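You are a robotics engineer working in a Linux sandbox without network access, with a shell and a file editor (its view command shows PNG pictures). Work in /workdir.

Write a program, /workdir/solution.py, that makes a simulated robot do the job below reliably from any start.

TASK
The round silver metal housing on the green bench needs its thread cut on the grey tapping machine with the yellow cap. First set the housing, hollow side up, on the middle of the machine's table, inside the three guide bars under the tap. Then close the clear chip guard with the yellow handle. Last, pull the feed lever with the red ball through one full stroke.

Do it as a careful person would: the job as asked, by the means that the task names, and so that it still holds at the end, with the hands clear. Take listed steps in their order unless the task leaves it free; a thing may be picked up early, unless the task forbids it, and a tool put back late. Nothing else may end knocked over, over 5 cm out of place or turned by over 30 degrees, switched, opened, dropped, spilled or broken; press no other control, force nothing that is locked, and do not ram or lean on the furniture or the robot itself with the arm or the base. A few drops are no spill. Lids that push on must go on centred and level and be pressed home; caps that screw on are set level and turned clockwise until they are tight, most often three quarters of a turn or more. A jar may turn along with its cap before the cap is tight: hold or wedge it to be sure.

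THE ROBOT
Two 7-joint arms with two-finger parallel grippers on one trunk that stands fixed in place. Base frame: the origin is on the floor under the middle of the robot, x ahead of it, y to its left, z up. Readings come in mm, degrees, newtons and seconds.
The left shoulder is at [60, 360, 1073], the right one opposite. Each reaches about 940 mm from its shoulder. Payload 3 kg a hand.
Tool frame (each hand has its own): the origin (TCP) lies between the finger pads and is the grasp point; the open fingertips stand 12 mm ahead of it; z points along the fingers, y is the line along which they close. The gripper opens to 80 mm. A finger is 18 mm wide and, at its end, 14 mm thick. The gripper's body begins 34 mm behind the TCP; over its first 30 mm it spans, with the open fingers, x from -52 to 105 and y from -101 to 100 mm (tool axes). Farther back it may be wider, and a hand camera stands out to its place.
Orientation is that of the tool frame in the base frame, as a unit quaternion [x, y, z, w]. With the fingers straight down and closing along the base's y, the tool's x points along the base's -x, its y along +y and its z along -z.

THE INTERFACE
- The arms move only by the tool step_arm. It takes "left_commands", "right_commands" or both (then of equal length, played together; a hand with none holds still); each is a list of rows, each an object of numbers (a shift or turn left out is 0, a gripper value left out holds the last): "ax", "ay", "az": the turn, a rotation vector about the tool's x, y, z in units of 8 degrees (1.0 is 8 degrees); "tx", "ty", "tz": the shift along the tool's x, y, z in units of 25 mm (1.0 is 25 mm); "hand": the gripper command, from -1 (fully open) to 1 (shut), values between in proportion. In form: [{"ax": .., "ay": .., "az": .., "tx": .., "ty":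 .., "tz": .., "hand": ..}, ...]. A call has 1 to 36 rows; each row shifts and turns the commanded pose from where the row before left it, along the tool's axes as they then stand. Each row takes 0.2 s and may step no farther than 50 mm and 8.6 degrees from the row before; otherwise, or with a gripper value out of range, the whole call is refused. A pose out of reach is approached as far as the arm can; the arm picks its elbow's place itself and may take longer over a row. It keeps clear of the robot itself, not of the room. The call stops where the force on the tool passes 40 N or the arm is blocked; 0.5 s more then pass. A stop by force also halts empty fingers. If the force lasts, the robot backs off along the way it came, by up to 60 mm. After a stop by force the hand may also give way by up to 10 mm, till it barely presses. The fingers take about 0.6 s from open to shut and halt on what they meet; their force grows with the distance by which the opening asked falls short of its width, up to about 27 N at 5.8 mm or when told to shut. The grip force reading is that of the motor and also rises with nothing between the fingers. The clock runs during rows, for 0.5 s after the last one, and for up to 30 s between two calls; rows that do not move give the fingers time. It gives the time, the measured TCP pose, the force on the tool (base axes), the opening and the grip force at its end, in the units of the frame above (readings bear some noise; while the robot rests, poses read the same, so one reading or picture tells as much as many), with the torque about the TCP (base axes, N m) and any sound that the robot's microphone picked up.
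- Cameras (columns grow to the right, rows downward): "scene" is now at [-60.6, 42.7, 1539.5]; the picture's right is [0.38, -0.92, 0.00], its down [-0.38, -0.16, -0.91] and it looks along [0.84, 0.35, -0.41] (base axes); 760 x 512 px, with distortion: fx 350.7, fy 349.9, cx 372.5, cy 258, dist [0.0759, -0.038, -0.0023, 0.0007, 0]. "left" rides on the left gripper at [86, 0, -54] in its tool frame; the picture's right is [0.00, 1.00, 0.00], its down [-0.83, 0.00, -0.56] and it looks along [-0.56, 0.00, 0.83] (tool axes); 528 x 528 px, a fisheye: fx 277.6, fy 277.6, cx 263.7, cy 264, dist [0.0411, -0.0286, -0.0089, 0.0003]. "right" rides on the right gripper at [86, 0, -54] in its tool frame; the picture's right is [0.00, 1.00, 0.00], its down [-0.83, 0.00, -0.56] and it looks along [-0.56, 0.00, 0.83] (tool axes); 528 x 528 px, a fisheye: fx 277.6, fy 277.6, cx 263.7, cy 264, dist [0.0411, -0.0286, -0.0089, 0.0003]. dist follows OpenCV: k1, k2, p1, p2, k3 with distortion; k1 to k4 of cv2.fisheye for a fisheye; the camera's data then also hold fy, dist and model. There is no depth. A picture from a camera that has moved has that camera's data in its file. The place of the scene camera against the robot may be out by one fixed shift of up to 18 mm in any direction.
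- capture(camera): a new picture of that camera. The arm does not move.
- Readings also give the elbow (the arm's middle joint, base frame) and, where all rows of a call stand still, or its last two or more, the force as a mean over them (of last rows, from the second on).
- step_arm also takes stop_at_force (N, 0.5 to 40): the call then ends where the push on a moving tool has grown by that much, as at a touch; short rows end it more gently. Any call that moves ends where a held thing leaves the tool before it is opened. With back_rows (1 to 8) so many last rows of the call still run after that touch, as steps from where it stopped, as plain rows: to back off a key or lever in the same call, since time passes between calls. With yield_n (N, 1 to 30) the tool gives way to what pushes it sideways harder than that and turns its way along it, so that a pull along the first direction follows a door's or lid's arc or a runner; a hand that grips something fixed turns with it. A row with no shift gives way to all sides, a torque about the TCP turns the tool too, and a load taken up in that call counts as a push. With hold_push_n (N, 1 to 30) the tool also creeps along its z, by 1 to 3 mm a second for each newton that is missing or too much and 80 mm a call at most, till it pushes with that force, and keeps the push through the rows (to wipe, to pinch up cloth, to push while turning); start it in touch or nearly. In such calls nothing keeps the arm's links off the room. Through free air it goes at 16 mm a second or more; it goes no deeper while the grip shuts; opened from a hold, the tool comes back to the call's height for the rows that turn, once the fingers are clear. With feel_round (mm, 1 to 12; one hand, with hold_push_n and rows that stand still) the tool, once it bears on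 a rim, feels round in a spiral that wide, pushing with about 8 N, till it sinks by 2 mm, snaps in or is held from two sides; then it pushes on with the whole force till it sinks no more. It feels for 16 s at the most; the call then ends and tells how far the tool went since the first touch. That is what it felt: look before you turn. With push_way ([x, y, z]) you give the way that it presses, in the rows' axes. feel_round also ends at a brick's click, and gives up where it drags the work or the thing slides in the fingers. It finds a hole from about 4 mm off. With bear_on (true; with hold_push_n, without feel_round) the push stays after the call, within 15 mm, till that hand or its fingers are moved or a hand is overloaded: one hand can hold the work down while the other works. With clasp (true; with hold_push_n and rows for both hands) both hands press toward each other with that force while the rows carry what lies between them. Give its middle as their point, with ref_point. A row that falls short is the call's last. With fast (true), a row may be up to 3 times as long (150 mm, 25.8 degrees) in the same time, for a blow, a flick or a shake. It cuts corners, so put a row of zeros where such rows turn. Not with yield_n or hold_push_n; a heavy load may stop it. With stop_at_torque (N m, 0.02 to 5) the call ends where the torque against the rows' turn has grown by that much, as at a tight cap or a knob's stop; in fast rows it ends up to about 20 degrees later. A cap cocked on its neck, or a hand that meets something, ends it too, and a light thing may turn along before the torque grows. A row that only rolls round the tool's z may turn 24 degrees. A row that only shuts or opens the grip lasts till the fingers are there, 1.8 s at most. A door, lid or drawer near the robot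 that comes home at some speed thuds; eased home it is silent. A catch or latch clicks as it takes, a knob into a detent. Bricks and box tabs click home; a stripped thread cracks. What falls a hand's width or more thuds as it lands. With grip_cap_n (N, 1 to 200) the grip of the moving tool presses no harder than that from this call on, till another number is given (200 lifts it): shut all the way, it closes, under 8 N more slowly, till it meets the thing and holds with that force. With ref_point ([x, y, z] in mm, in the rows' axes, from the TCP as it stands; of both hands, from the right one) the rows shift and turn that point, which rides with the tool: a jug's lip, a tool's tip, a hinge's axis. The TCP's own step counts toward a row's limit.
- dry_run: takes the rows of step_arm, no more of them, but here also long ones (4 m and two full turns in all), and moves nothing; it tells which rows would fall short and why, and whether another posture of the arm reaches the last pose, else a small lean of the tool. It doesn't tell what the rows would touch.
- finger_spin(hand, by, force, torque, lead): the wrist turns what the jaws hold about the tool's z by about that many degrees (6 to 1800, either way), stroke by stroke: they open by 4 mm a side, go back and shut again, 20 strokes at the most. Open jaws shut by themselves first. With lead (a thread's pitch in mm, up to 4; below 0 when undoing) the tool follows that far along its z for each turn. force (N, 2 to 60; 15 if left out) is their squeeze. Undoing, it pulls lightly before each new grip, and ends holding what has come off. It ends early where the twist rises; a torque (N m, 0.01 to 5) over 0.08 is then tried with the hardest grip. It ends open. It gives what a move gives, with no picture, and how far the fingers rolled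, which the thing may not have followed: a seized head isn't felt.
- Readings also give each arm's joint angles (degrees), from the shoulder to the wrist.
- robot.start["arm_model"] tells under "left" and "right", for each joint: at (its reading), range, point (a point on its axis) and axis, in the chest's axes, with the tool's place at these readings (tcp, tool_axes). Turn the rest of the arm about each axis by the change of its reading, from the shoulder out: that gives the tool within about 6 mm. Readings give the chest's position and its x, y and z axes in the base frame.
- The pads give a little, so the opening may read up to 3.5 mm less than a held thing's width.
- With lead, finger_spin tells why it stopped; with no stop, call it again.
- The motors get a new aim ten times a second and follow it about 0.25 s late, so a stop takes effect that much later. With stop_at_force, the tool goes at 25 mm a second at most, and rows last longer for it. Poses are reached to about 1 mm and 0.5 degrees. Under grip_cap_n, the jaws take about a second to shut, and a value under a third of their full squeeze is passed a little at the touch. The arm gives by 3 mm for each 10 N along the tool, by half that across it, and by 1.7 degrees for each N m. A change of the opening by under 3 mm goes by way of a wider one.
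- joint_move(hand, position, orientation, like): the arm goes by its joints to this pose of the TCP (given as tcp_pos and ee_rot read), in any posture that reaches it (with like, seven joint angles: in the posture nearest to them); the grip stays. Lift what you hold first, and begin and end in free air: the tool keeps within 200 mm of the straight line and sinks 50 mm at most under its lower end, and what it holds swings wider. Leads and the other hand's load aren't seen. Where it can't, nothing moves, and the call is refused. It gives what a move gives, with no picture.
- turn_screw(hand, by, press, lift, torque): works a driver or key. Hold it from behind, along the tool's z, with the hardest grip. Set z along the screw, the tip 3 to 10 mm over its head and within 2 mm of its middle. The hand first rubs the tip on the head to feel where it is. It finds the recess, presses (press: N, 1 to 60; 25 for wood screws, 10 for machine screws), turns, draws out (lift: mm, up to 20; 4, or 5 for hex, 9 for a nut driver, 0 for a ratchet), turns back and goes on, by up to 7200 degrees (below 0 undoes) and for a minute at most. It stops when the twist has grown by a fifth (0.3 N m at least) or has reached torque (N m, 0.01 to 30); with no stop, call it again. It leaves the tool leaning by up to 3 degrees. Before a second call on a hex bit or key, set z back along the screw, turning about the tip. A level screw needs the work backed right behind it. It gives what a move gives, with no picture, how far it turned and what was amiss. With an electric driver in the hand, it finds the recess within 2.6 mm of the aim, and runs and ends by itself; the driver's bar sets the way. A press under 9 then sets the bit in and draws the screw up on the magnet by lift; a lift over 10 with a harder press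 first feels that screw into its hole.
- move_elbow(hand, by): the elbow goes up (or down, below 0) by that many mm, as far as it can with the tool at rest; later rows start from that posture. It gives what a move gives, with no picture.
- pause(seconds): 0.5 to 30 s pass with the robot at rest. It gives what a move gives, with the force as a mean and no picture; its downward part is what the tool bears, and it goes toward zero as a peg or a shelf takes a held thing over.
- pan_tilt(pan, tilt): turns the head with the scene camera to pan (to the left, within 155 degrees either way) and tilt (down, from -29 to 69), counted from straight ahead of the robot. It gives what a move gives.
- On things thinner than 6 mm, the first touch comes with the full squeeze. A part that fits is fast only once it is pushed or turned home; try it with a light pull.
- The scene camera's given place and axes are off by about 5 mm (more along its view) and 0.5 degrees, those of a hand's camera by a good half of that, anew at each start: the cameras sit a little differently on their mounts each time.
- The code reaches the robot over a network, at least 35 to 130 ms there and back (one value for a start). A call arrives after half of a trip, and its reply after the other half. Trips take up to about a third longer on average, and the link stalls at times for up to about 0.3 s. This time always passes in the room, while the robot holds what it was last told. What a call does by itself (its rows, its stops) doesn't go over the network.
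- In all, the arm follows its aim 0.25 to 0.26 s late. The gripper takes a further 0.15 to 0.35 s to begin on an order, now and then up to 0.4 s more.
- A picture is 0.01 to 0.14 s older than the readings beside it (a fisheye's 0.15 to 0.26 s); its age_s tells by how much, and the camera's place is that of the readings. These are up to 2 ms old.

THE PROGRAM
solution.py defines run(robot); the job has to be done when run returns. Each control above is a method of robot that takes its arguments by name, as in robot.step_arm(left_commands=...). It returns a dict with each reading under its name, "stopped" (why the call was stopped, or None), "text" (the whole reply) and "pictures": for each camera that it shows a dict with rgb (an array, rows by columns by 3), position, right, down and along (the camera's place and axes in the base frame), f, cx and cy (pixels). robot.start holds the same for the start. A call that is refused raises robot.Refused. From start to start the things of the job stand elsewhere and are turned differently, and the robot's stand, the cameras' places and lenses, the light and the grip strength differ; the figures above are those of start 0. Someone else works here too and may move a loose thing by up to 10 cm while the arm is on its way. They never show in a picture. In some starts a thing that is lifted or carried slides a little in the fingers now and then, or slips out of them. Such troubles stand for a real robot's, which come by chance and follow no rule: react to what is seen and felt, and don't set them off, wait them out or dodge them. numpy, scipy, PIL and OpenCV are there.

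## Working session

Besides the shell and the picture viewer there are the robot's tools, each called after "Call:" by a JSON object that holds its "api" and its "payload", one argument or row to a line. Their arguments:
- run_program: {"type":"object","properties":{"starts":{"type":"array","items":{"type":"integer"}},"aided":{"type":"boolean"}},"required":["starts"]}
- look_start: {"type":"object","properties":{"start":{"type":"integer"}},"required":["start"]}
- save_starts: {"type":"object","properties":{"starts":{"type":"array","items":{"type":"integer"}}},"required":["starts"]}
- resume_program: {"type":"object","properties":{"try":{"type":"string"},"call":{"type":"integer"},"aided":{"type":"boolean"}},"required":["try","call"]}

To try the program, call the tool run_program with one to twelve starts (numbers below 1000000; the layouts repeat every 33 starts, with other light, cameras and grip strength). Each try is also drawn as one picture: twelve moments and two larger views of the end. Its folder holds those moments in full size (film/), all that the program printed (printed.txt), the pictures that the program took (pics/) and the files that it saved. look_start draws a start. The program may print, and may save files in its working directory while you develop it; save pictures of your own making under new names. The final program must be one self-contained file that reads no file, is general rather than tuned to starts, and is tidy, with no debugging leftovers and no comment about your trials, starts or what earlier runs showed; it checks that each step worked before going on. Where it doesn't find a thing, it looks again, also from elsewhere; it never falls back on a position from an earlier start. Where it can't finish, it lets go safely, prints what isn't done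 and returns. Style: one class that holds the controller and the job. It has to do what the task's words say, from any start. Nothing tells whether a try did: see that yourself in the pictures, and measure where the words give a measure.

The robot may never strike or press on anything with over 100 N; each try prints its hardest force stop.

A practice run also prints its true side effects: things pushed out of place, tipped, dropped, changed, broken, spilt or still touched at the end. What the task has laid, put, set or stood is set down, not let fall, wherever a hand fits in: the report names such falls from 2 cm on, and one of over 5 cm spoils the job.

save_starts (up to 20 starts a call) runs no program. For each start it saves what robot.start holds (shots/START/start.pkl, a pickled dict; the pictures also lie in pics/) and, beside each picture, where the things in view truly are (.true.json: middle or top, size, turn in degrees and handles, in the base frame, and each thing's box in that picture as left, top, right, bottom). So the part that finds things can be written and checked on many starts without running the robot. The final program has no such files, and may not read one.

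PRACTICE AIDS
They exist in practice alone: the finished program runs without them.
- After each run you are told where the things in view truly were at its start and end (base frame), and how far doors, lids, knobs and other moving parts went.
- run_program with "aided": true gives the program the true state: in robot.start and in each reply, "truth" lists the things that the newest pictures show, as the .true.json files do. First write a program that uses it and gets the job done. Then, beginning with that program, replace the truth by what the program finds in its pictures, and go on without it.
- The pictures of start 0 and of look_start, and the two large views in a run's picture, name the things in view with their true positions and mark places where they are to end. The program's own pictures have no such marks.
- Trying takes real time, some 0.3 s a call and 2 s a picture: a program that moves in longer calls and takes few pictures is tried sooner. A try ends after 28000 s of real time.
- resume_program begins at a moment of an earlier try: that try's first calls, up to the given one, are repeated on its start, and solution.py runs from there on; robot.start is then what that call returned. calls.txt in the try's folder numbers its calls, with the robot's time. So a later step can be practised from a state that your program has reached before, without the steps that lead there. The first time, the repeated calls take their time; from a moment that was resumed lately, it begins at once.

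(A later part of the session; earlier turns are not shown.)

View /workdir/pics/panel.png

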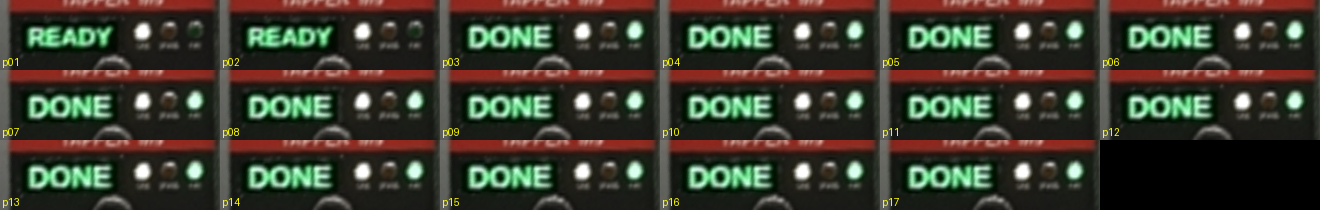

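```bash
cd /workdir && ls -la . src dev runs && wc -l src/* && cat src/a_head.py
```

```text
.:
total 100
drwxr-xr-x  8 agent agent  4096 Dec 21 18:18 .
drwxr-xr-x 22 root  root   4096 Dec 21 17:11 ..
drwxr-xr-x  2 agent agent  4096 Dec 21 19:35 dev
drwxr-xr-x  2 agent agent  4096 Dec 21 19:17 pics
drwxr-xr-x 14 agent agent  4096 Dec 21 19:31 runs
drwxr-xr-x 22 agent agent  4096 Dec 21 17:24 shots
-rw-r--r--  1 agent agent 62846 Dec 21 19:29 solution.py
drwxr-xr-x  2 agent agent  4096 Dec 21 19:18 src
drwxr-xr-x  3 agent agent  4096 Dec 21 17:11 start0

dev:
total 144
drwxr-xr-x 2 agent agent  4096 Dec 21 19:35 .
drwxr-xr-x 8 agent agent  4096 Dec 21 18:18 ..
-rw-r--r-- 1 agent agent   246 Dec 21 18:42 all.sh
-rw-r--r-- 1 agent agent   390 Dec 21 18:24 build.py
-rw-r--r-- 1 agent agent  2028 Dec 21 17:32 cam.py
-rw-r--r-- 1 agent agent  2082 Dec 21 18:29 coils.pkl
-rw-r--r-- 1 agent agent   905 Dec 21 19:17 data.py
-rw-r--r-- 1 agent agent  1195 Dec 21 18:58 f1.txt
-rw-r--r-- 1 agent agent  1185 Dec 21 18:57 f2.txt
-rw-r--r-- 1 agent agent  5721 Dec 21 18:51 fake.py
-rw-r--r-- 1 agent agent  1169 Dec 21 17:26 kin.py
-rw-r--r-- 1 agent agent   969 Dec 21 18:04 kin2.py
-rw-r--r-- 1 agent agent  3455 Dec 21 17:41 lib0.py
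-rw-r--r-- 1 agent agent   353 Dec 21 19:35 panel.py
-rw-r--r-- 1 agent agent 56860 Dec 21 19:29 sol.py
-rw-r--r-- 1 agent agent   803 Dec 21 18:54 t_gate.py
-rw-r--r-- 1 agent agent  1583 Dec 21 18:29 t_hand.py
-rw-r--r-- 1 agent agent   879 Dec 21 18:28 t_scene.py
-rw-r--r-- 1 agent agent  1230 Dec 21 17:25 tab.py
-rw-r--r-- 1 agent agent  5032 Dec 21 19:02 wrap.py
-rw-r--r-- 1 agent agent   944 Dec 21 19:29 x_stroke.py

runs:
total 56
drwxr-xr-x 14 agent agent 4096 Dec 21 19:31 .
drwxr-xr-x  8 agent agent 4096 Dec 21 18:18 ..
drwxr-xr-x  4 agent agent 4096 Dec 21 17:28 002_start4
drwxr-xr-x  4 agent agent 4096 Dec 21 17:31 003_start4
drwxr-xr-x  4 agent agent 4096 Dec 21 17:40 004_start4
drwxr-xr-x  4 agent agent 4096 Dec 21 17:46 005_start4
drwxr-xr-x  4 agent agent 4096 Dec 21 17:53 006_start4
drwxr-xr-x  4 agent agent 4096 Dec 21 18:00 007_start16
drwxr-xr-x  4 agent agent 4096 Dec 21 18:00 007_start37
drwxr-xr-x  4 agent agent 4096 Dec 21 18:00 007_start4
drwxr-xr-x  4 agent agent 4096 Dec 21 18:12 008_start37
drwxr-xr-x  4 agent agent 4096 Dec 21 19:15 009_start1
drwxr-xr-x  4 agent agent 4096 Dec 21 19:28 010_start1
drwxr-xr-x  4 agent agent 4096 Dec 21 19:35 011_start1

src:
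total 72
drwxr-xr-x 2 agent agent  4096 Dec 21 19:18 .
drwxr-xr-x 8 agent agent  4096 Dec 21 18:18 ..
-rw-r--r-- 1 agent agent 10068 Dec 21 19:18 a_head.py
-rw-r--r-- 1 agent agent 13538 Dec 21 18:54 b_plan.py
-rw-r--r-- 1 agent agent 14686 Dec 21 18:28 c_eye.py
-rw-r--r-- 1 agent agent 18568 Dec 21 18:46 d_job.py
  240 src/a_head.py
  238 src/b_plan.py
  269 src/c_eye.py
  380 src/d_job.py
 1127 total
"""Cut the housing's thread: set it on the tapping machine, shut the guard, pull the lever.

Lengths are in mm and angles in degrees. Poses are 4 x 4 matrices. Most of the job is laid
out in the machine's frame: its origin is the middle of the table's top, x points to the
machine's front, y to the right of someone who faces it, and z up.
"""
import itertools

import cv2
import numpy as np
from scipy.spatial.transform import Rotation

HANDS = {"left": 1, "right": -1}
PARKED_POSTURE = (-100.0, 57.0, 148.0, 102.0, -33.0, 128.0, -139.0)  # high, beside the trunk
ELBOW_RISES = (100, 190, 10)  # heights of the elbow over the shoulder to work with, the best first
STRETCHED = 33.0  # the elbow's angle with the arm all but straight

# The bench and the machine.
TABLE_HEIGHT = 835.0
BENCH = -35.0
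TABLE_FRONT = 105.0
GUARD_HINGE = np.array([62.0, 0.0, 230.0])
GUARD_OPEN = 100.0
HANDLE = np.array([31.7, 0.0, -84.8])  # the handle's bar, from the hinge of the shut guard
HANDLE_RADIUS = 6.0
LEVER_PIVOT = np.array([-30.0, 70.0, 285.0])
BALL = np.array([54.9, 0.0, 204.7])  # from the pivot, with the lever at rest
BALL_RADIUS = 18.0
STROKE = 100.0

# Upright blocks: x from, x to, y from, y to, z from, z to, radius of the upright edges.
BENCH_TOP = (-450, 405, -1500, 1500, -80, BENCH, 0)
TABLE = (-215, TABLE_FRONT, -110, 110, BENCH, 0, 22)
LEVER = (-45, 42, 52, 88, 270, 502, 15)
FIXTURES = (
    (-4, 4, -4, 4, 95, 130, 4),  # tap
    (-21, 21, -21, 21, 128, 240, 21),  # chuck and quill
    (-220, 52, -57, 57, 235, 365, 15),  # head
    (-125, 60, -60, 60, 362, 416, 40),  # cap
    (-220, -120, -50, 50, 0, 540, 50),  # column and motor
    (-60, 50, -268, -57, 236, 362, 0),  # control box
    (-450, 190, -1000, -378, BENCH, 420, 0),  # oven
    (-450, 172, 405, 850, BENCH, 400, 0),  # blow-off cabinet
)
GUARD = (  # from the hinge of the shut guard
    (-3, 3, -58, 58, -127, 4, 0),
    (0, 38, -45, 45, -91, -79, 0),
)
# Patches by which the machine is known from afar: colour, weight, and two corners.
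PATCHES = (
    ("yellow", 2, (-105, -42, 415), (40, 42, 415)),  # cap
    ("yellow", 1, (58, -35, 374), (58, 35, 405)),
    ("yellow", -1, (58, -35, 345), (58, 35, 352)),
    ("red", 1, (23, 62, 475), (23, 78, 491)),  # ball
    ("red", 1, (30, -258, 349), (30, -70, 349)),  # control box
    ("black", 1, (30, -255, 248), (30, -70, 285)),
    ("green", -2, (-40, -100, 0), (95, 100, 0)),  # table
    ("green", -1, (105, -85, -25), (105, 85, -25)),
    ("green", 1, (122, -90, BENCH), (122, 90, BENCH)),  # the bench round it
    ("green", 1, (-20, 128, 0), (80, 128, 0)),
    ("green", 1, (-20, -128, 0), (80, -128, 0)),
)
CELL = 4  # of a plan view of the bench
COIL_RADIUS = 50.0
COIL_HEIGHT = 62.0

# The housing. Its place is the middle of its rim.
HOUSING_RADIUS = 55.0
HOUSING_HEIGHT = 40.0
RINGS = ((55, 0, 40), (50, 0, 32), (26, -4, 20), (19, -4, 16))  # radius, height, points
LUG_REACH = 60.0
WALL_RADIUS = 49.5  # where the fingers close on the wall
WALL_OPENING = 24.0
GRIP_DEPTH = 5.0  # of the TCP under the rim
LIFT = 15.0
PUSH_OPENING = 44.0
PUSH_HEIGHT = 27.0
PUSH_REACH = 62.0  # from the TCP to the middle of the housing that it pushes
CENTRED = 4.5
ATTEMPTS = 14

# The hand's camera in the tool frame.
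CAMERA = np.array([86.0, 0.0, -54.0])
CAMERA_AXIS = np.array([-0.56, 0.0, 0.83])

# Balls that cover the hand and wrist: x, y, z in the tool frame, and radius.
HAND_BALLS = np.array(
    [(0, y, -55, 22) for y in np.linspace(-80, 80, 7)]
    + [(0, y, -86, 30) for y in np.linspace(-72, 72, 5)]
    + [(-34, 0, -70, 20), (94, 0, -66, 21), (58, 0, -88, 12), (0, 62, -128, 30)]
    + [(0, 0, z, 48) for z in (-135, -170, -205, -240)], float)
# Balls that cover the forearm: up from the wrist, along the wrist's axis, and radius.
FOREARM_BALLS = np.array(
    [(0, 0, 55), (0, 45, 52), (0, 82, 48), (75, 88, 36), (150, 70, 40), (230, 0, 60),
     (310, 0, 68)], float)


class Unfinished(Exception):
    """The job cannot go on."""


class TappingJob:
    """The controller of the two arms, their eyes, and the job itself."""

    def __init__(self, robot):
        self.robot = robot
        self.readings = dict(robot.start)
        self.aims = {hand: self.measured_pose(hand) for hand in HANDS}
        self.random = np.random.default_rng(0)
        self.hand = None
        self.parked = True
        self.machine = None
        self.housing = None
        self.lugs = None
        self.grip = None
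        self.coils = []
        self.guard = GUARD_OPEN

    # ------------------------------------------------------------------ geometry

    @staticmethod
    def pose(position=(0, 0, 0), axis="z", angle=0.0):
        """A pose at a position, turned about one axis."""
        pose = np.eye(4)
        i, j = {"y": (2, 0), "z": (0, 1)}[axis]
        cos, sin = np.cos(np.radians(angle)), np.sin(np.radians(angle))
        pose[i, i], pose[i, j], pose[j, i], pose[j, j] = cos, -sin, sin, cos
        pose[:3, 3] = position
        return pose

    @staticmethod
    def carried(pose, points):
        """Points of a pose's own frame, in the frame that the pose is given in."""
        return np.asarray(points) @ pose[:3, :3].T + pose[:3, 3]

    def tool(self, position, heading, tilt):
        """A tool pose with its camera on top and its fingers closing along a level line.

        At heading 0 it faces the machine; the tilt is counted from straight down.
        """
        return self.pose(position, "z", heading + 180) @ self.pose(axis="y", angle=-tilt) \
            @ np.diag([1.0, -1.0, -1.0, 1.0])

    @staticmethod
    def heading(tool):
        return np.degrees(np.arctan2(-tool[0, 1], tool[1, 1]))

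    def backed(self, pose, distance):
        """The tool pose drawn back along its fingers."""
        return pose @ self.pose((0, 0, -distance))

    def handle_at(self, angle):
        return self.carried(self.pose(GUARD_HINGE, "y", -angle), HANDLE)

    def ball_at(self, angle):
        return self.carried(self.pose(LEVER_PIVOT, "y", angle), BALL)

    @staticmethod
    def leg(start, end):
        """The shift and the rotation vector (in the start's axes) between poses."""
        turn = np.swapaxes(start[..., :3, :3], -1, -2) @ end[..., :3, :3]
        return end[..., :3, 3] - start[..., :3, 3], Rotation.from_matrix(turn).as_rotvec()

    # ------------------------------------------------------------------ controller

    def call(self, control, **arguments):
        """Use a control of the robot and keep its readings."""
        reply = getattr(self.robot, control)(**arguments)
        self.readings.update(reply)
        return reply

    def reading(self, name):
        return np.array(self.readings[f"{self.hand}_{name}"], float)

    def measured_pose(self, hand):
        pose = self.pose(self.readings[f"{hand}_tcp_pos"])
        pose[:3, :3] = Rotation.from_quat(self.readings[f"{hand}_ee_rot"]).as_matrix()
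        return pose

    def here(self):
        """The working hand's measured pose in the machine's frame."""
        return np.linalg.inv(self.machine) @ self.measured_pose(self.hand)

    def play(self, rows, **options):
        """Play rows on the working hand; tell whether they all ran."""
        for first in range(0, len(rows), 36):
            commands = {f"{self.hand}_commands": rows[first:first + 36]}
            if self.call("step_arm", **commands, **options)["stopped"]:
                self.call("pause", seconds=0.5)
                self.aims[self.hand] = self.measured_pose(self.hand)
                return False
        return True

    def move(self, *poses, pace=25.0, touch=None):
        """Go straight through poses of the machine's frame; tell whether the hand got there.

        The pace is in mm a row. With touch, the move ends at a push of so many newtons.
        """
        rows, aim = [], self.aims[self.hand]
        for goal in self.machine @ np.array(poses):
            shift, turn = self.leg(aim, goal)
            count = int(max(np.linalg.norm(shift) / pace,
                            np.degrees(np.linalg.norm(turn)) / np.clip(pace / 4, 1.5, 6))) + 1
            axes, step = aim[:3, :3], Rotation.from_rotvec(turn / count).as_matrix()
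            for _ in range(count):
                row = np.concatenate([np.degrees(turn) / 8, axes.T @ shift / 25]) / count
                rows.append(dict(zip(("ax", "ay", "az", "tx", "ty", "tz"), row.tolist())))
                axes = axes @ step
            aim = goal
        rest = [{"tz": 0.0}]
        if not self.play(rows + rest, **({"stop_at_force": touch} if touch else {})):
            return False
        reached = self.measured_pose(self.hand)
        shift, turn = self.leg(reached, aim)
        miss, twist = np.linalg.norm(shift), np.degrees(np.linalg.norm(turn))
        self.aims[self.hand] = aim if miss < 4 and twist < 1.5 else reached
        return miss < 10 and twist < 4

    def set_fingers(self, opening):
        """Open the fingers to a width, or shut them with 0; give the width they came to."""
        for _ in range(3):
            ran = self.play([{"hand": 1 - opening / 40}] + [{"tz": 0.0}] * 2)
            if ran and (opening == 0 or abs(self.reading("grip_width") - opening) < 3):
                break
        return float(self.reading("grip_width"))

    def picture(self, camera):
        """A picture taken at rest, with its camera's data in the base frame."""
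        self.call("pause", seconds=0.5)
        return dict(self.call("capture", camera=camera)["pictures"][camera])

    def swing(self, hand, posture):
        """Bring an arm to a posture by its joints."""
        pose = self.arm(hand, np.array([posture]))[0][0]
        self.call("joint_move", hand=hand, position=pose[:3, 3].tolist(),
                  orientation=Rotation.from_matrix(pose[:3, :3]).as_quat().tolist(),
                  like=[float(angle) for angle in posture])
        self.aims[hand] = self.measured_pose(hand)
        if np.linalg.norm((self.aims[hand] - pose)[:3, 3]) > 30:
            raise Unfinished(f"the {hand} arm was held up as it swung round")
```

```bash
cd /workdir && cat src/b_plan.py
```

```text
    # ------------------------------------------------------------------ planning

    def arm(self, hand, angles):
        """For rows of joint angles: the tool's pose, and a point and an axis of each joint."""
        model = self.robot.start["arm_model"][hand]
        turn = np.tile(np.array(self.readings["chest axes"], float).T, (len(angles), 1, 1))
        shift = np.tile(np.array(self.readings["chest position"], float), (len(angles), 1))
        changes = np.radians(angles - model["at"]).T[..., None, None]
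        points, axes = [], []
        for point, axis, change in zip(np.array(model["point"]), np.array(model["axis"]), changes):
            points.append(turn @ point + shift)
            axes.append(turn @ axis)
            cross = np.cross(np.eye(3), axis / np.linalg.norm(axis))
            turn = turn @ (np.eye(3) + np.sin(change) * cross
                           + (1 - np.cos(change)) * (cross @ cross))
            shift = points[-1] - turn @ point
        tool = np.tile(np.eye(4), (len(angles), 1, 1))
        tool[:, :3, :3] = turn @ np.array(model["tool_axes"]).T
        tool[:, :3, 3] = turn @ np.array(model["tcp"]) + shift
        return tool, np.stack(points, 1), np.stack(axes, 1)

    @staticmethod
    def offsets(points, blocks):
        """How far points lie beside, and over or under, each of some upright blocks."""
        blocks = np.array(blocks, np.float32)
        low, high, radius = blocks[:, 0:6:2], blocks[:, 1:6:2], blocks[:, 6]
        x, y, z = (np.abs(points[..., i, None].astype(np.float32) - (low + high)[:, i] / 2)
                   - (high - low)[:, i] / 2 for i in range(3))
        return np.hypot(np.maximum(x + radius, 0), np.maximum(y + radius, 0)) - radius, z

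    def distance(self, points, blocks):
        beside, over = self.offsets(points, blocks)
        return np.hypot(np.maximum(beside, 0), np.maximum(over, 0)).min(-1)

    def coil_blocks(self):
        r = COIL_RADIUS + 6
        return [(x - r, x + r, y - r, y + r, BENCH, BENCH + COIL_HEIGHT, r) for x, y in self.coils]

    def clearance(self, hand, tool, points, axes, guard, handled):
        """The least distance between the arm, in each of its postures, and the room."""
        side = HANDS[hand]
        fingers = [(0, y * s, z, 11) for y, z in ((19, 2), (34, -22)) for s in (1, -1)]
        own = np.vstack([HAND_BALLS, fingers]) * (1, side, 1, 1)
        upward = axes[:, 4] * side
        forearm = (points[:, None, 5] + FOREARM_BALLS[:, 0, None] * upward[:, None]
                   - FOREARM_BALLS[:, 1, None] * side * axes[:, None, 5])
        centres = np.concatenate([
            forearm, own[:, :3] @ np.swapaxes(tool[:, :3, :3], 1, 2) + tool[:, None, :3, 3]], 1)
        centres = self.carried(np.linalg.inv(self.machine), centres)
        radii = np.concatenate([FOREARM_BALLS[:, 2], own[:, 3]])
        blocks = list(FIXTURES) + self.coil_blocks() + ([] if handled == "lever" else [LEVER])
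        room = np.minimum(self.distance(centres, blocks),
                          self.distance(centres, (BENCH_TOP, TABLE)) + 10)
        others = {"guard": self.distance(
            self.carried(np.linalg.inv(self.pose(GUARD_HINGE, "y", -guard)), centres), GUARD)}
        if handled is None and self.housing is not None:
            x, y, z = self.housing[:3, 3]
            r = LUG_REACH
            others["housing"] = self.distance(centres, [(x - r, x + r, y - r, y + r, BENCH, z, r)])
        for name, apart in others.items():
            if name == handled:
                apart = apart + np.where(np.arange(len(radii)) >= len(radii) - 4, 100, 8)
            room = np.minimum(room, apart)
        return (room - radii).min(1)

    def rehearse(self, hand, angles, routes, handled=None, guards=None):
        """Follow routes of poses with the arm's model, each from a posture of its own.

        Gives each route's margin and the posture that it ends in. A margin is the clearance in
        mm, less where the arm falls short, is stretched, comes near a joint's end or swings its
        elbow over the shoulder; over 0 the route can be taken. Handled names what the fingers
        may touch, and guards the guard's angle at each pose.
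        """
        routes = self.machine @ np.asarray(routes)
        low, high = np.array(self.robot.start["arm_model"][hand]["range"]).T
        tool, points, axes = self.arm(hand, angles)
        start, margin = tool, np.full(len(routes), 30.0)
        guards = [self.guard] * routes.shape[1] if guards is None else guards
        for index, guard in enumerate(guards):
            shift, turn = self.leg(start, routes[:, index])
            count = int(max(np.linalg.norm(shift, axis=1).max() / 25,
                            np.linalg.norm(turn, axis=1).max() / 0.12)) + 1
            for step in range(1, count + 1):
                goal = start.copy()
                goal[:, :3, 3] += shift * step / count
                goal[:, :3, :3] = start[:, :3, :3] @ Rotation.from_rotvec(
                    turn * step / count).as_matrix()
                for _ in range(4 if step == count else 2):
                    angles = np.clip(angles + self.joint_step(tool, points, axes, goal), low, high)
                    tool, points, axes = self.arm(hand, angles)
                miss, twist = (np.linalg.norm(part, axis=1) for part in self.leg(tool, goal))
                shown = guard + (guards[max(index - 1, 0)] - guard) * (1 - step / count)
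                margin = np.minimum.reduce([
                    margin, self.clearance(hand, tool, points, axes, shown, handled),
                    np.maximum(40 - 12 * (miss + 200 * twist), -200),
                    4 + 2 * np.minimum(angles - low, high - angles).min(1),
                    2 * angles[:, 1], angles[:, 3] - STRETCHED])
            start = routes[:, index]
        return margin, angles

    @staticmethod
    def joint_step(tool, points, axes, goal):
        """The least change of the joints that takes the tool to a nearby pose."""
        jacobian = np.concatenate([np.cross(axes, tool[:, None, :3, 3] - points) / 300, axes], 2)
        turn = goal[:, :3, :3] @ np.swapaxes(tool[:, :3, :3], 1, 2)
        error = np.concatenate([(goal - tool)[:, :3, 3] / 300,
                                Rotation.from_matrix(turn).as_rotvec()], 1)
        square = np.swapaxes(jacobian, 1, 2) @ jacobian + 3e-4 * np.eye(6)
        change = np.degrees(jacobian @ np.linalg.solve(square, error[..., None]))[..., 0]
        return change / np.maximum(np.abs(change).max(1, keepdims=True) / 15, 1)

    def shoulder(self, hand):
        return self.carried(np.linalg.inv(self.machine), np.add(
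            self.robot.start["arm_model"][hand]["point"][0], self.readings["chest position"]))

    def bearing(self, hand, point):
        """The heading that points from a shoulder to a point of the machine's frame."""
        x, y, _ = self.shoulder(hand) - point
        return np.degrees(np.arctan2(y, x))

    def swing_room(self, hand, postures):
        """The clearance of an arm that goes by its joints between postures and the parked one."""
        path = np.linspace(postures, np.tile(PARKED_POSTURE, (len(postures), 1)), 16)
        room = self.clearance(hand, *self.arm(hand, path.reshape(-1, 7)), self.guard, None)
        return room.reshape(16, -1).min(0)

    def open_spots(self, hand, places):
        """Tool poses in the open space before the machine, facing away from the shoulder."""
        return np.array([self.tool(place, self.bearing(hand, np.subtract(place, (200, 0, 0))), 35)
                         for place in places])

    def gates(self, hand, goal):
        """Postures with the elbow out from which a parked arm sets off for a goal, with costs."""
        seeds = np.array(list(itertools.product(
            (340, 280, 400), (-85, -50, -15), (45, 65, 85), (75, 105), [120], [-75], [65], [-115])))
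        spots = self.machine @ self.open_spots(hand, [(x, goal[1, 3], 300) for x in seeds[:, 0]])
        low, high = np.array(self.robot.start["arm_model"][hand]["range"]).T
        angles = seeds[:, 1:].astype(float)
        for _ in range(20):
            tool, points, axes = self.arm(hand, angles)
            angles = np.clip(angles + self.joint_step(tool, points, axes, spots), low + 6, high - 6)
        good = (np.abs(tool - spots).max((1, 2)) < 0.1) & (angles[:, 1] > 20) \
            & (self.swing_room(hand, angles) > 45)
        if not good.any():
            return [], []
        rise = (points[good, 3] - points[good, 0])[:, 2]
        chosen = [np.argmin(np.abs(rise - wanted) + np.abs(seeds[good, 0] - 350) / 4)
                  for wanted in ELBOW_RISES]
        return angles[good][chosen], 2 * np.arange(len(chosen))

    def approaches(self, hand, start, goal):
        """Ways between poses, each with a cost: straight, or round by the space before the bench."""
        ways = [([start, start, start, goal], 0.0)]
        middle = (start[1, 3] + goal[1, 3]) / 2
        for x, aside, tilt in itertools.product((200, 260, 320), (-130, 0, 130), (15, 40)):
            heading = self.bearing(hand, np.array([x - 200, middle + aside, 0]))
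            corners = [self.tool((x, middle + aside, max(end[2, 3], 90)), heading, tilt)
                       for end in (start, goal)]
            drawn_back = self.pose((np.clip(170 - start[0, 3], 0, 70), 0, 0)) @ start
            ways.append(([drawn_back] + corners + [goal], 4 + abs(aside) / 100))
        return ways

    def plan(self, hand, routes, costs, **scene):
        """The best of some routes: its worth and index, the way to it and that way's first posture.

        The worth is None where no route can be taken.
        """
        routes, costs = np.asarray(routes), np.asarray(costs, float)
        if self.parked or hand != self.hand:
            starts, extras = self.gates(hand, routes[costs.argmin(), 0])
            if not len(starts):
                return None, 0, None, None
        else:
            starts, extras = np.array([self.reading("joint angles")]), [0]
        _, postures = self.rehearse(hand, starts[[0] * len(routes)], routes[:, :1])
        margin = self.rehearse(hand, postures, routes, **scene)[0]
        ranked = np.argsort(costs - np.where(margin > 2, margin, margin - 100))
        poses = np.linalg.inv(self.machine) @ self.arm(hand, starts)[0]
        options = [(index, way, start, cost + extra + costs[index])
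                   for index in np.concatenate([ranked[:3], ranked[3:30:4]])
                   for start, pose, extra in zip(starts, poses, extras)
                   for way, cost in self.approaches(hand, pose, routes[index, 0])]
        indices, ways, starts, costs = (np.array(column) for column in zip(*options))
        before, postures = self.rehearse(hand, starts, ways)
        margin = np.minimum(before + 3, self.rehearse(hand, postures, routes[indices], **scene)[0])
        best = np.argmax(np.where(margin > 2, margin - costs, margin - 1000))
        worth = margin[best] - costs[best] if margin[best] > 2 else None
        return worth, indices[best], ways[best], starts[best]

    def begin(self, what, options, opening=None, **scene):
        """Take a hand to the start of the best route for a task, and give that route.

        Options gives, for a hand, pairs of a route and its cost. The working hand stays in
        use unless the other would do clearly better.
        """
        plans = []
        for hand in sorted(HANDS, key=lambda name: name != self.hand):
            pairs = list(options(hand))
            if not pairs or plans and plans[0][0] > 5:
                continue
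            routes, costs = zip(*pairs)
            worth, index, way, posture = self.plan(hand, routes, costs, **scene)
            if worth is not None:
                plans.append((worth + 12 * (hand == self.hand), hand, routes[index], way, posture))
        if not plans:
            if self.parked:
                raise Unfinished(f"no arm has a clear way to {what}")
            self.withdraw()
            return self.begin(what, options, opening, **scene)
        _, hand, route, way, posture = max(plans, key=lambda plan: plan[0])
        if hand != self.hand or self.parked:
            self.withdraw()
            self.hand, self.parked = hand, False
            self.swing(hand, posture)
        if not self.move(*way):
            raise Unfinished(f"the arm was held up on its way to {what}")
        if opening is not None:
            self.set_fingers(opening)
        return list(route)

    def withdraw(self):
        """Take the working hand away from the machine and park it."""
        if self.parked:
            return
        start = self.here()
        places = itertools.product((280, 340, 420), (-150, 0, 150), (340, 480))
        ways, costs = (np.array(column) for column in zip(*(
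            (way, cost + np.linalg.norm((spot - start)[:3, 3]) / 50)
            for spot in self.open_spots(self.hand, places)
            for way, cost in self.approaches(self.hand, start, spot))))
        margin, postures = self.rehearse(
            self.hand, np.tile(self.reading("joint angles"), (len(ways), 1)), ways)
        margin = np.minimum(margin, self.swing_room(self.hand, postures) - 50)
        best = np.argmax(np.where(margin > 0, margin - costs, margin - 1000))
        if margin[best] < -10 or not self.move(*ways[best]):
            raise Unfinished("the arm found no clear way back from the machine")
        self.swing(self.hand, PARKED_POSTURE)
        self.parked = True
```

```bash
cd /workdir && cat src/c_eye.py
```

```text
    # ------------------------------------------------------------------ seeing

    @staticmethod
    def project(picture, points):
        """The columns and rows at which points of the base frame show; far off if they don't."""
        axes = np.array([picture[name] for name in ("right", "down", "along")], np.float32)
        local = (np.asarray(points) - picture["position"]).astype(np.float32) @ axes.T
        depth = np.maximum(local[..., 2], 1e-3)
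        x, y = np.clip(local[..., 0] / depth, -9, 9), np.clip(local[..., 1] / depth, -9, 9)
        square = x * x + y * y + 1e-12
        k = [float(term) for term in picture["dist"]]
        if picture["model"] == "fisheye":
            angle = np.arctan(np.sqrt(square))
            scale = angle * np.polyval(k[::-1] + [1], angle * angle) / np.sqrt(square)
            u, v = x * scale, y * scale
            shown = (angle < 1.03) & (y < 0.8)  # the hand's body hides what lies lower
        else:
            scale = 1 + square * (k[0] + square * (k[1] + square * k[4]))
            u = x * scale + 2 * k[2] * x * y + k[3] * (square + 2 * x * x)
            v = y * scale + 2 * k[3] * x * y + k[2] * (square + 2 * y * y)
            shown = square < 2
        return (np.where(shown, u * picture["f"] + picture["cx"], -999).astype(np.float32),
                np.where(shown, v * picture["fy"] + picture["cy"], -999).astype(np.float32))

    @staticmethod
    def sample(image, columns, rows):
        return cv2.remap(image, columns, rows, cv2.INTER_LINEAR)

    @staticmethod
    def blurred(image, width):
        return cv2.GaussianBlur(image, (0, 0), width)

    def colours(self, picture):
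        """How much each pixel looks like each of the colours that matter, from 0 to 1."""
        red, green, blue = np.log(picture["rgb"].astype(np.float32) + 12).transpose(2, 0, 1)
        warm, sunny, leafy = red - green, green - blue, green - (red + blue) / 2

        def over(values, low, high):
            return np.clip((values - low) / (high - low), 0, 1)

        return {"yellow": over(sunny, 0.45, 0.8) * over(warm, 0.5, 0.35) * over(warm, -0.2, -0.05),
                "red": over(warm, 0.45, 0.8) * over(sunny, 0.5, 0.3),
                "copper": over(warm, 0.2, 0.4) * over(sunny, 0.1, 0.3),
                "green": over(leafy, 0.12, 0.24) * over(warm, -0.08, -0.2),
                "black": over(np.maximum(red, green), 4.1, 3.7)}

    def edges(self, picture):
        """Each pixel's edge, as a vector at twice its normal's angle; faint and strong alike."""
        if "edges" not in picture:
            logs = self.blurred(np.log(picture["rgb"].astype(np.float32) + 25), 1.0)
            layers = np.dstack([logs.mean(2), 2.5 * (logs[..., 1] - logs[..., 0])])
            across, down = (cv2.Sobel(layers, -1, 1 - i, i, scale=1 / 8) for i in (0, 1))
            double = np.dstack([(across ** 2 - down ** 2).sum(2), 2 * (across * down).sum(2)])
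            power = (across ** 2 + down ** 2).sum(2)
            usual = np.sqrt(self.blurred(power, 4) + np.median(power) + 1e-4)
            picture["edges"] = double / (np.sqrt(power + 1e-9) * usual)[..., None]
        return picture["edges"]

    def edge_score(self, picture, lines, blur):
        """A function that tells how well short lines, carried by poses, lie on a picture's edges.

        The poses are in the machine's frame.
        """
        edges = self.blurred(self.edges(picture), blur) if blur else self.edges(picture)

        def score(poses):
            poses = self.machine @ poses
            ends = lines.reshape(-1, 3) @ np.swapaxes(poses[:, :3, :3], 1, 2) + poses[:, None, :3, 3]
            u, v = (part.reshape(len(poses), -1, 2) for part in self.project(picture, ends))
            du, dv = u[..., 1] - u[..., 0], v[..., 1] - v[..., 0]
            found = self.sample(edges, u.min(2) + np.abs(du) / 2, v.mean(2))
            fit = (found[..., 0] * (dv * dv - du * du) - found[..., 1] * 2 * du * dv) \
                / (du * du + dv * dv + 1e-6)
            return np.where(u.min(2) > 0, fit, 0).mean(1)

        return score

    @staticmethod
    def varied(pose, changes):
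        """A pose shifted and turned about its origin, by rows of three mm and three degrees."""
        poses = np.tile(pose, (len(changes), 1, 1))
        poses[:, :3, 3] += changes[:, :3]
        poses[:, :3, :3] = Rotation.from_rotvec(changes[:, 3:], degrees=True).as_matrix() \
            @ pose[:3, :3]
        return poses

    def fit(self, score, pose, spread, rounds=6, count=250):
        """The pose of the highest score near a given one, by ever narrower random trials."""
        spread = np.array(spread, float)
        middle, scatter = np.zeros(6), np.diag(spread ** 2)
        for _ in range(rounds):
            trials = self.random.multivariate_normal(middle, scatter, count)
            best = trials[np.argsort(-score(self.varied(pose, trials)))[:count // 12]]
            middle, scatter = best.mean(0), 1.2 * np.cov(best.T) + 0.1 * scatter
        pose = self.varied(pose, middle[None])
        return pose[0], score(pose)[0]

    def fit_lines(self, picture, lines, pose, spread):
        """The pose near a given one at which short lines lie best on a picture's edges."""
        sharpness = picture["f"] / np.linalg.norm(
            self.carried(self.machine, pose[:3, 3]) - picture["position"])
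        reach = max(spread) * sharpness
        fits = []
        for _ in range(3):
            fitted = pose
            for blur, size in ((min(max(reach / 4, 1.5), 5), reach), (1.2, 5), (0, 2)):
                fitted, score = self.fit(self.edge_score(picture, lines, blur), fitted,
                                         np.multiply(spread, min(size / reach, 1)))
            fits.append((fitted, score))
        return max(fits, key=lambda fit: fit[1])

    @staticmethod
    def arc(centre, radius, count, first=0, last=360):
        """Short lines along a level arc."""
        angles = np.radians(np.linspace(first, last, 2 * count + 1)[1::2, None] + (-1, 1))
        return centre + radius * np.stack([np.cos(angles), np.sin(angles), 0 * angles], -1)

    @staticmethod
    def line(start, end, count):
        """Short lines along a straight one."""
        shares = np.linspace(0, 1, 2 * count + 1)[1::2, None, None] + [[-0.01], [0.01]]
        return start + shares * np.subtract(end, start)

    def plan_view(self, picture, image, height):
        """An image laid out on a level plane over the bench; with each cell's place."""
        x, y = np.meshgrid(np.arange(-100, 460, CELL), np.arange(-480, 520, CELL), indexing="ij")
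        places = np.dstack([x, y, np.full(x.shape, height)])
        return self.sample(image, *self.project(picture, self.carried(self.machine, places))), places

    @staticmethod
    def ring_mean(view, inner, outer):
        """A plan view's mean over a ring round each cell."""
        steps = np.arange(-(outer // CELL), outer // CELL + 1) * CELL
        radius = np.hypot(*np.meshgrid(steps, steps))
        ring = ((radius >= inner) & (radius <= outer)).astype(np.float32)
        return cv2.filter2D(view, -1, ring / ring.sum(), borderType=cv2.BORDER_CONSTANT)

    def machine_score(self, picture, colours, blur):
        """A function that tells how well the machine's colours show at poses of the base frame."""
        images = {name: self.blurred(image, blur) for name, image in colours.items()}

        def score(poses):
            total = 0
            for colour, weight, low, high in PATCHES:
                points = np.array(list(itertools.product(*(
                    np.linspace(a, b, 4 if a != b else 1) for a, b in zip(low, high)))))
                points = points @ np.swapaxes(poses[:, :3, :3], 1, 2) + poses[:, None, :3, 3]
                total += weight * self.sample(images[colour], *self.project(picture, points)).mean(1)
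            return total / sum(max(patch[1], 0) for patch in PATCHES)

        return score

    def read_machine(self, picture):
        """Set the machine's frame roughly, by its yellow cap and what stands round that."""
        colours = self.colours(picture)
        x, y = np.meshgrid(np.arange(0, 1300, 14), np.arange(-1200, 1200, 14))
        caps = np.dstack([x, y, np.full(x.shape, TABLE_HEIGHT + 400)])
        caps = caps[self.sample(self.blurred(colours["yellow"], 3),
                                *self.project(picture, caps)) > 0.75]
        if not len(caps):
            return False
        caps = caps[self.random.integers(len(caps), size=6000)]
        facing = np.degrees(np.arctan2(-caps[:, 1], -caps[:, 0]))
        poses = self.varied(np.eye(4), np.column_stack([
            caps[:, :2] + self.random.normal(0, 15, (len(caps), 2)),
            np.tile((TABLE_HEIGHT, 0, 0), (len(caps), 1)),
            facing + self.random.uniform(-70, 70, len(caps))]))
        rough, fine = (self.machine_score(picture, colours, blur) for blur in (4, 1.5))
        fits = [self.fit(fine, self.fit(rough, pose, (20, 20, 8, 0, 0, 8))[0], (8, 8, 6, 0, 0, 3))
                for pose in poses[np.argsort(-rough(poses))[:3]]]
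        frame, score = max(fits, key=lambda fit: fit[1])
        if score < 0.55:
            return False
        self.machine = self.pose((0, 0, TABLE_HEIGHT - frame[2, 3])) @ frame
        self.read_table(picture, 25)
        return True

    def read_table(self, picture, spread):
        """Correct the machine's frame by the table's outline and its guide bars."""
        lines = [self.line((TABLE_FRONT, -88, 0), (TABLE_FRONT, 88, 0), 20)]
        for side in (1, -1):
            lines += [self.line((-120, 110 * side, 0), (82, 110 * side, 0), 16),
                      self.arc((82, 87 * side, 0), 23, 6, 0, 90 * side),
                      self.line((-70 + 5 * side, -45, 8), (-70 + 5 * side, 45, 8), 8)]
            lines += [self.line((-45, y * side, 8), (45, y * side, 8), 8) for y in (65, 75)]
            lines += [self.line((x, 66 * side, 8), (x, 74 * side, 8), 2) for x in (-45, 45)]
        change, score = self.fit_lines(picture, np.concatenate(lines), np.eye(4),
                                       np.array([1, 1, 0, 0, 0, 0.15]) * spread)
        self.debug = score
        if score > 0.4:
            self.machine = self.machine @ change
        return score > 0.4

    def read_coils(self, picture):
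        """Note the copper rings with a black middle; those that don't show are kept."""
        colours = self.colours(picture)
        height = BENCH + COIL_HEIGHT - 4
        copper, places = self.plan_view(picture, colours["copper"], height)
        black = self.plan_view(picture, colours["black"], height)[0]
        like = self.ring_mean(copper, 30, 48) * self.ring_mean(black, 0, 24)
        while like.max() > 0.12:
            place = places[np.unravel_index(like.argmax(), like.shape)]
            self.coils = [coil for coil in self.coils if np.linalg.norm(coil - place[:2]) > 60]
            self.coils.append(place[:2])
            like[np.linalg.norm(places - place, axis=2) < 2 * COIL_RADIUS - 5] = 0

    def spot_housing(self, picture):
        """Place the housing roughly: on the disc of its size that is least like the bench."""
        green, places = self.plan_view(picture, self.colours(picture)["green"],
                                       BENCH + HOUSING_HEIGHT)
        shown = self.plan_view(picture, np.ones(picture["rgb"].shape[:2], np.float32), 0)[0]
        like = self.ring_mean(shown - green, 0, 52) + self.ring_mean(green, 62, 80) / 2
        like[self.offsets(places, self.coil_blocks() + [TABLE])[0].min(2) < 30] = 0
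        like[self.offsets(places, FIXTURES[-2:])[0].min(2) < 45] = 0
        like[places[..., 0] > BENCH_TOP[1] - 15] = 0
        self.debug = like, places
        if like.max() > 1:
            self.housing = self.pose(places[np.unravel_index(like.argmax(), like.shape)])
        return like.max() > 1

    def rim_lines(self):
        return np.concatenate([self.arc((0, 0, z), radius, count) for radius, z, count in RINGS])

    def read_rim(self, picture, guess, spread, loose=False):
        """The housing's pose near a guess, or None. Loose lets it rise, sink and lean too."""
        pose, score = self.fit_lines(picture, self.rim_lines(), guess,
                                     np.array([1, 1, 0.7 * loose, 0.5 * loose, 0.5 * loose, 0]) * spread)
        self.debug = score
        return pose if score > 0.45 else None

    def read_housing(self, picture):
        """Seek the upright housing round its last place; set its pose and its lugs' angle."""
        steps = np.arange(-140, 141, 5)
        places = np.array(list(itertools.product(
            self.housing[0, 3] + steps, self.housing[1, 3] + steps, [HOUSING_HEIGHT])))
        beside = self.offsets(places, [TABLE])[0][:, 0]
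        places[:, 2] += BENCH * np.clip(beside / 45, 0, 1)
        lines = self.rim_lines()
        like = self.edge_score(picture, lines, 3)(self.varied(np.eye(4), np.pad(places, ((0, 0), (0, 3)))))
        fits = []
        for _ in range(3):
            place = places[like.argmax()]
            like[np.linalg.norm(places - place, axis=1) < 20] = -1
            level = self.pose((*place[:2], self.floor_under(place) + HOUSING_HEIGHT))
            fits.append(self.fit_lines(picture, lines, level, (5, 5, 0, 0, 0, 0)))
            if -10 < self.offsets(place, [TABLE])[0][0] < LUG_REACH:
                pose, score = self.fit_lines(picture, lines, self.pose(place), (6, 6, 12, 12, 12, 0))
                fits.append((pose, score - 0.15))
        pose, score = max(fits, key=lambda fit: fit[1])
        self.debug = [round(float(f[1]), 2) for f in fits]
        if score < 0.45:
            return False
        lugs = np.concatenate([self.carried(self.pose(axis="z", angle=angle), np.concatenate([
            self.arc((54, 0, 0), 6, 12), self.arc((54, 0, 0), 2.5, 6)])) for angle in (0, 120, 240)])
        turns = np.array([pose @ self.pose(axis="z", angle=angle) for angle in range(120)])
        self.housing = pose
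        self.lugs = float(self.edge_score(picture, lugs, 0.8)(turns).argmax())
        return True

    def read_guard(self, picture):
        """The guard's angle, by where its yellow handle shows."""
        angles = np.arange(0, GUARD_OPEN + 1)
        bars = np.array([self.handle_at(angle) + np.outer(np.linspace(-38, 38, 12), (0, 1, 0))
                         for angle in angles])
        yellow = self.sample(self.blurred(self.colours(picture)["yellow"], 3),
                             *self.project(picture, self.carried(self.machine, bars))).mean(1)
        self.debug = yellow
        return float(angles[yellow.argmax()]) if yellow.max() > 0.6 else None
```

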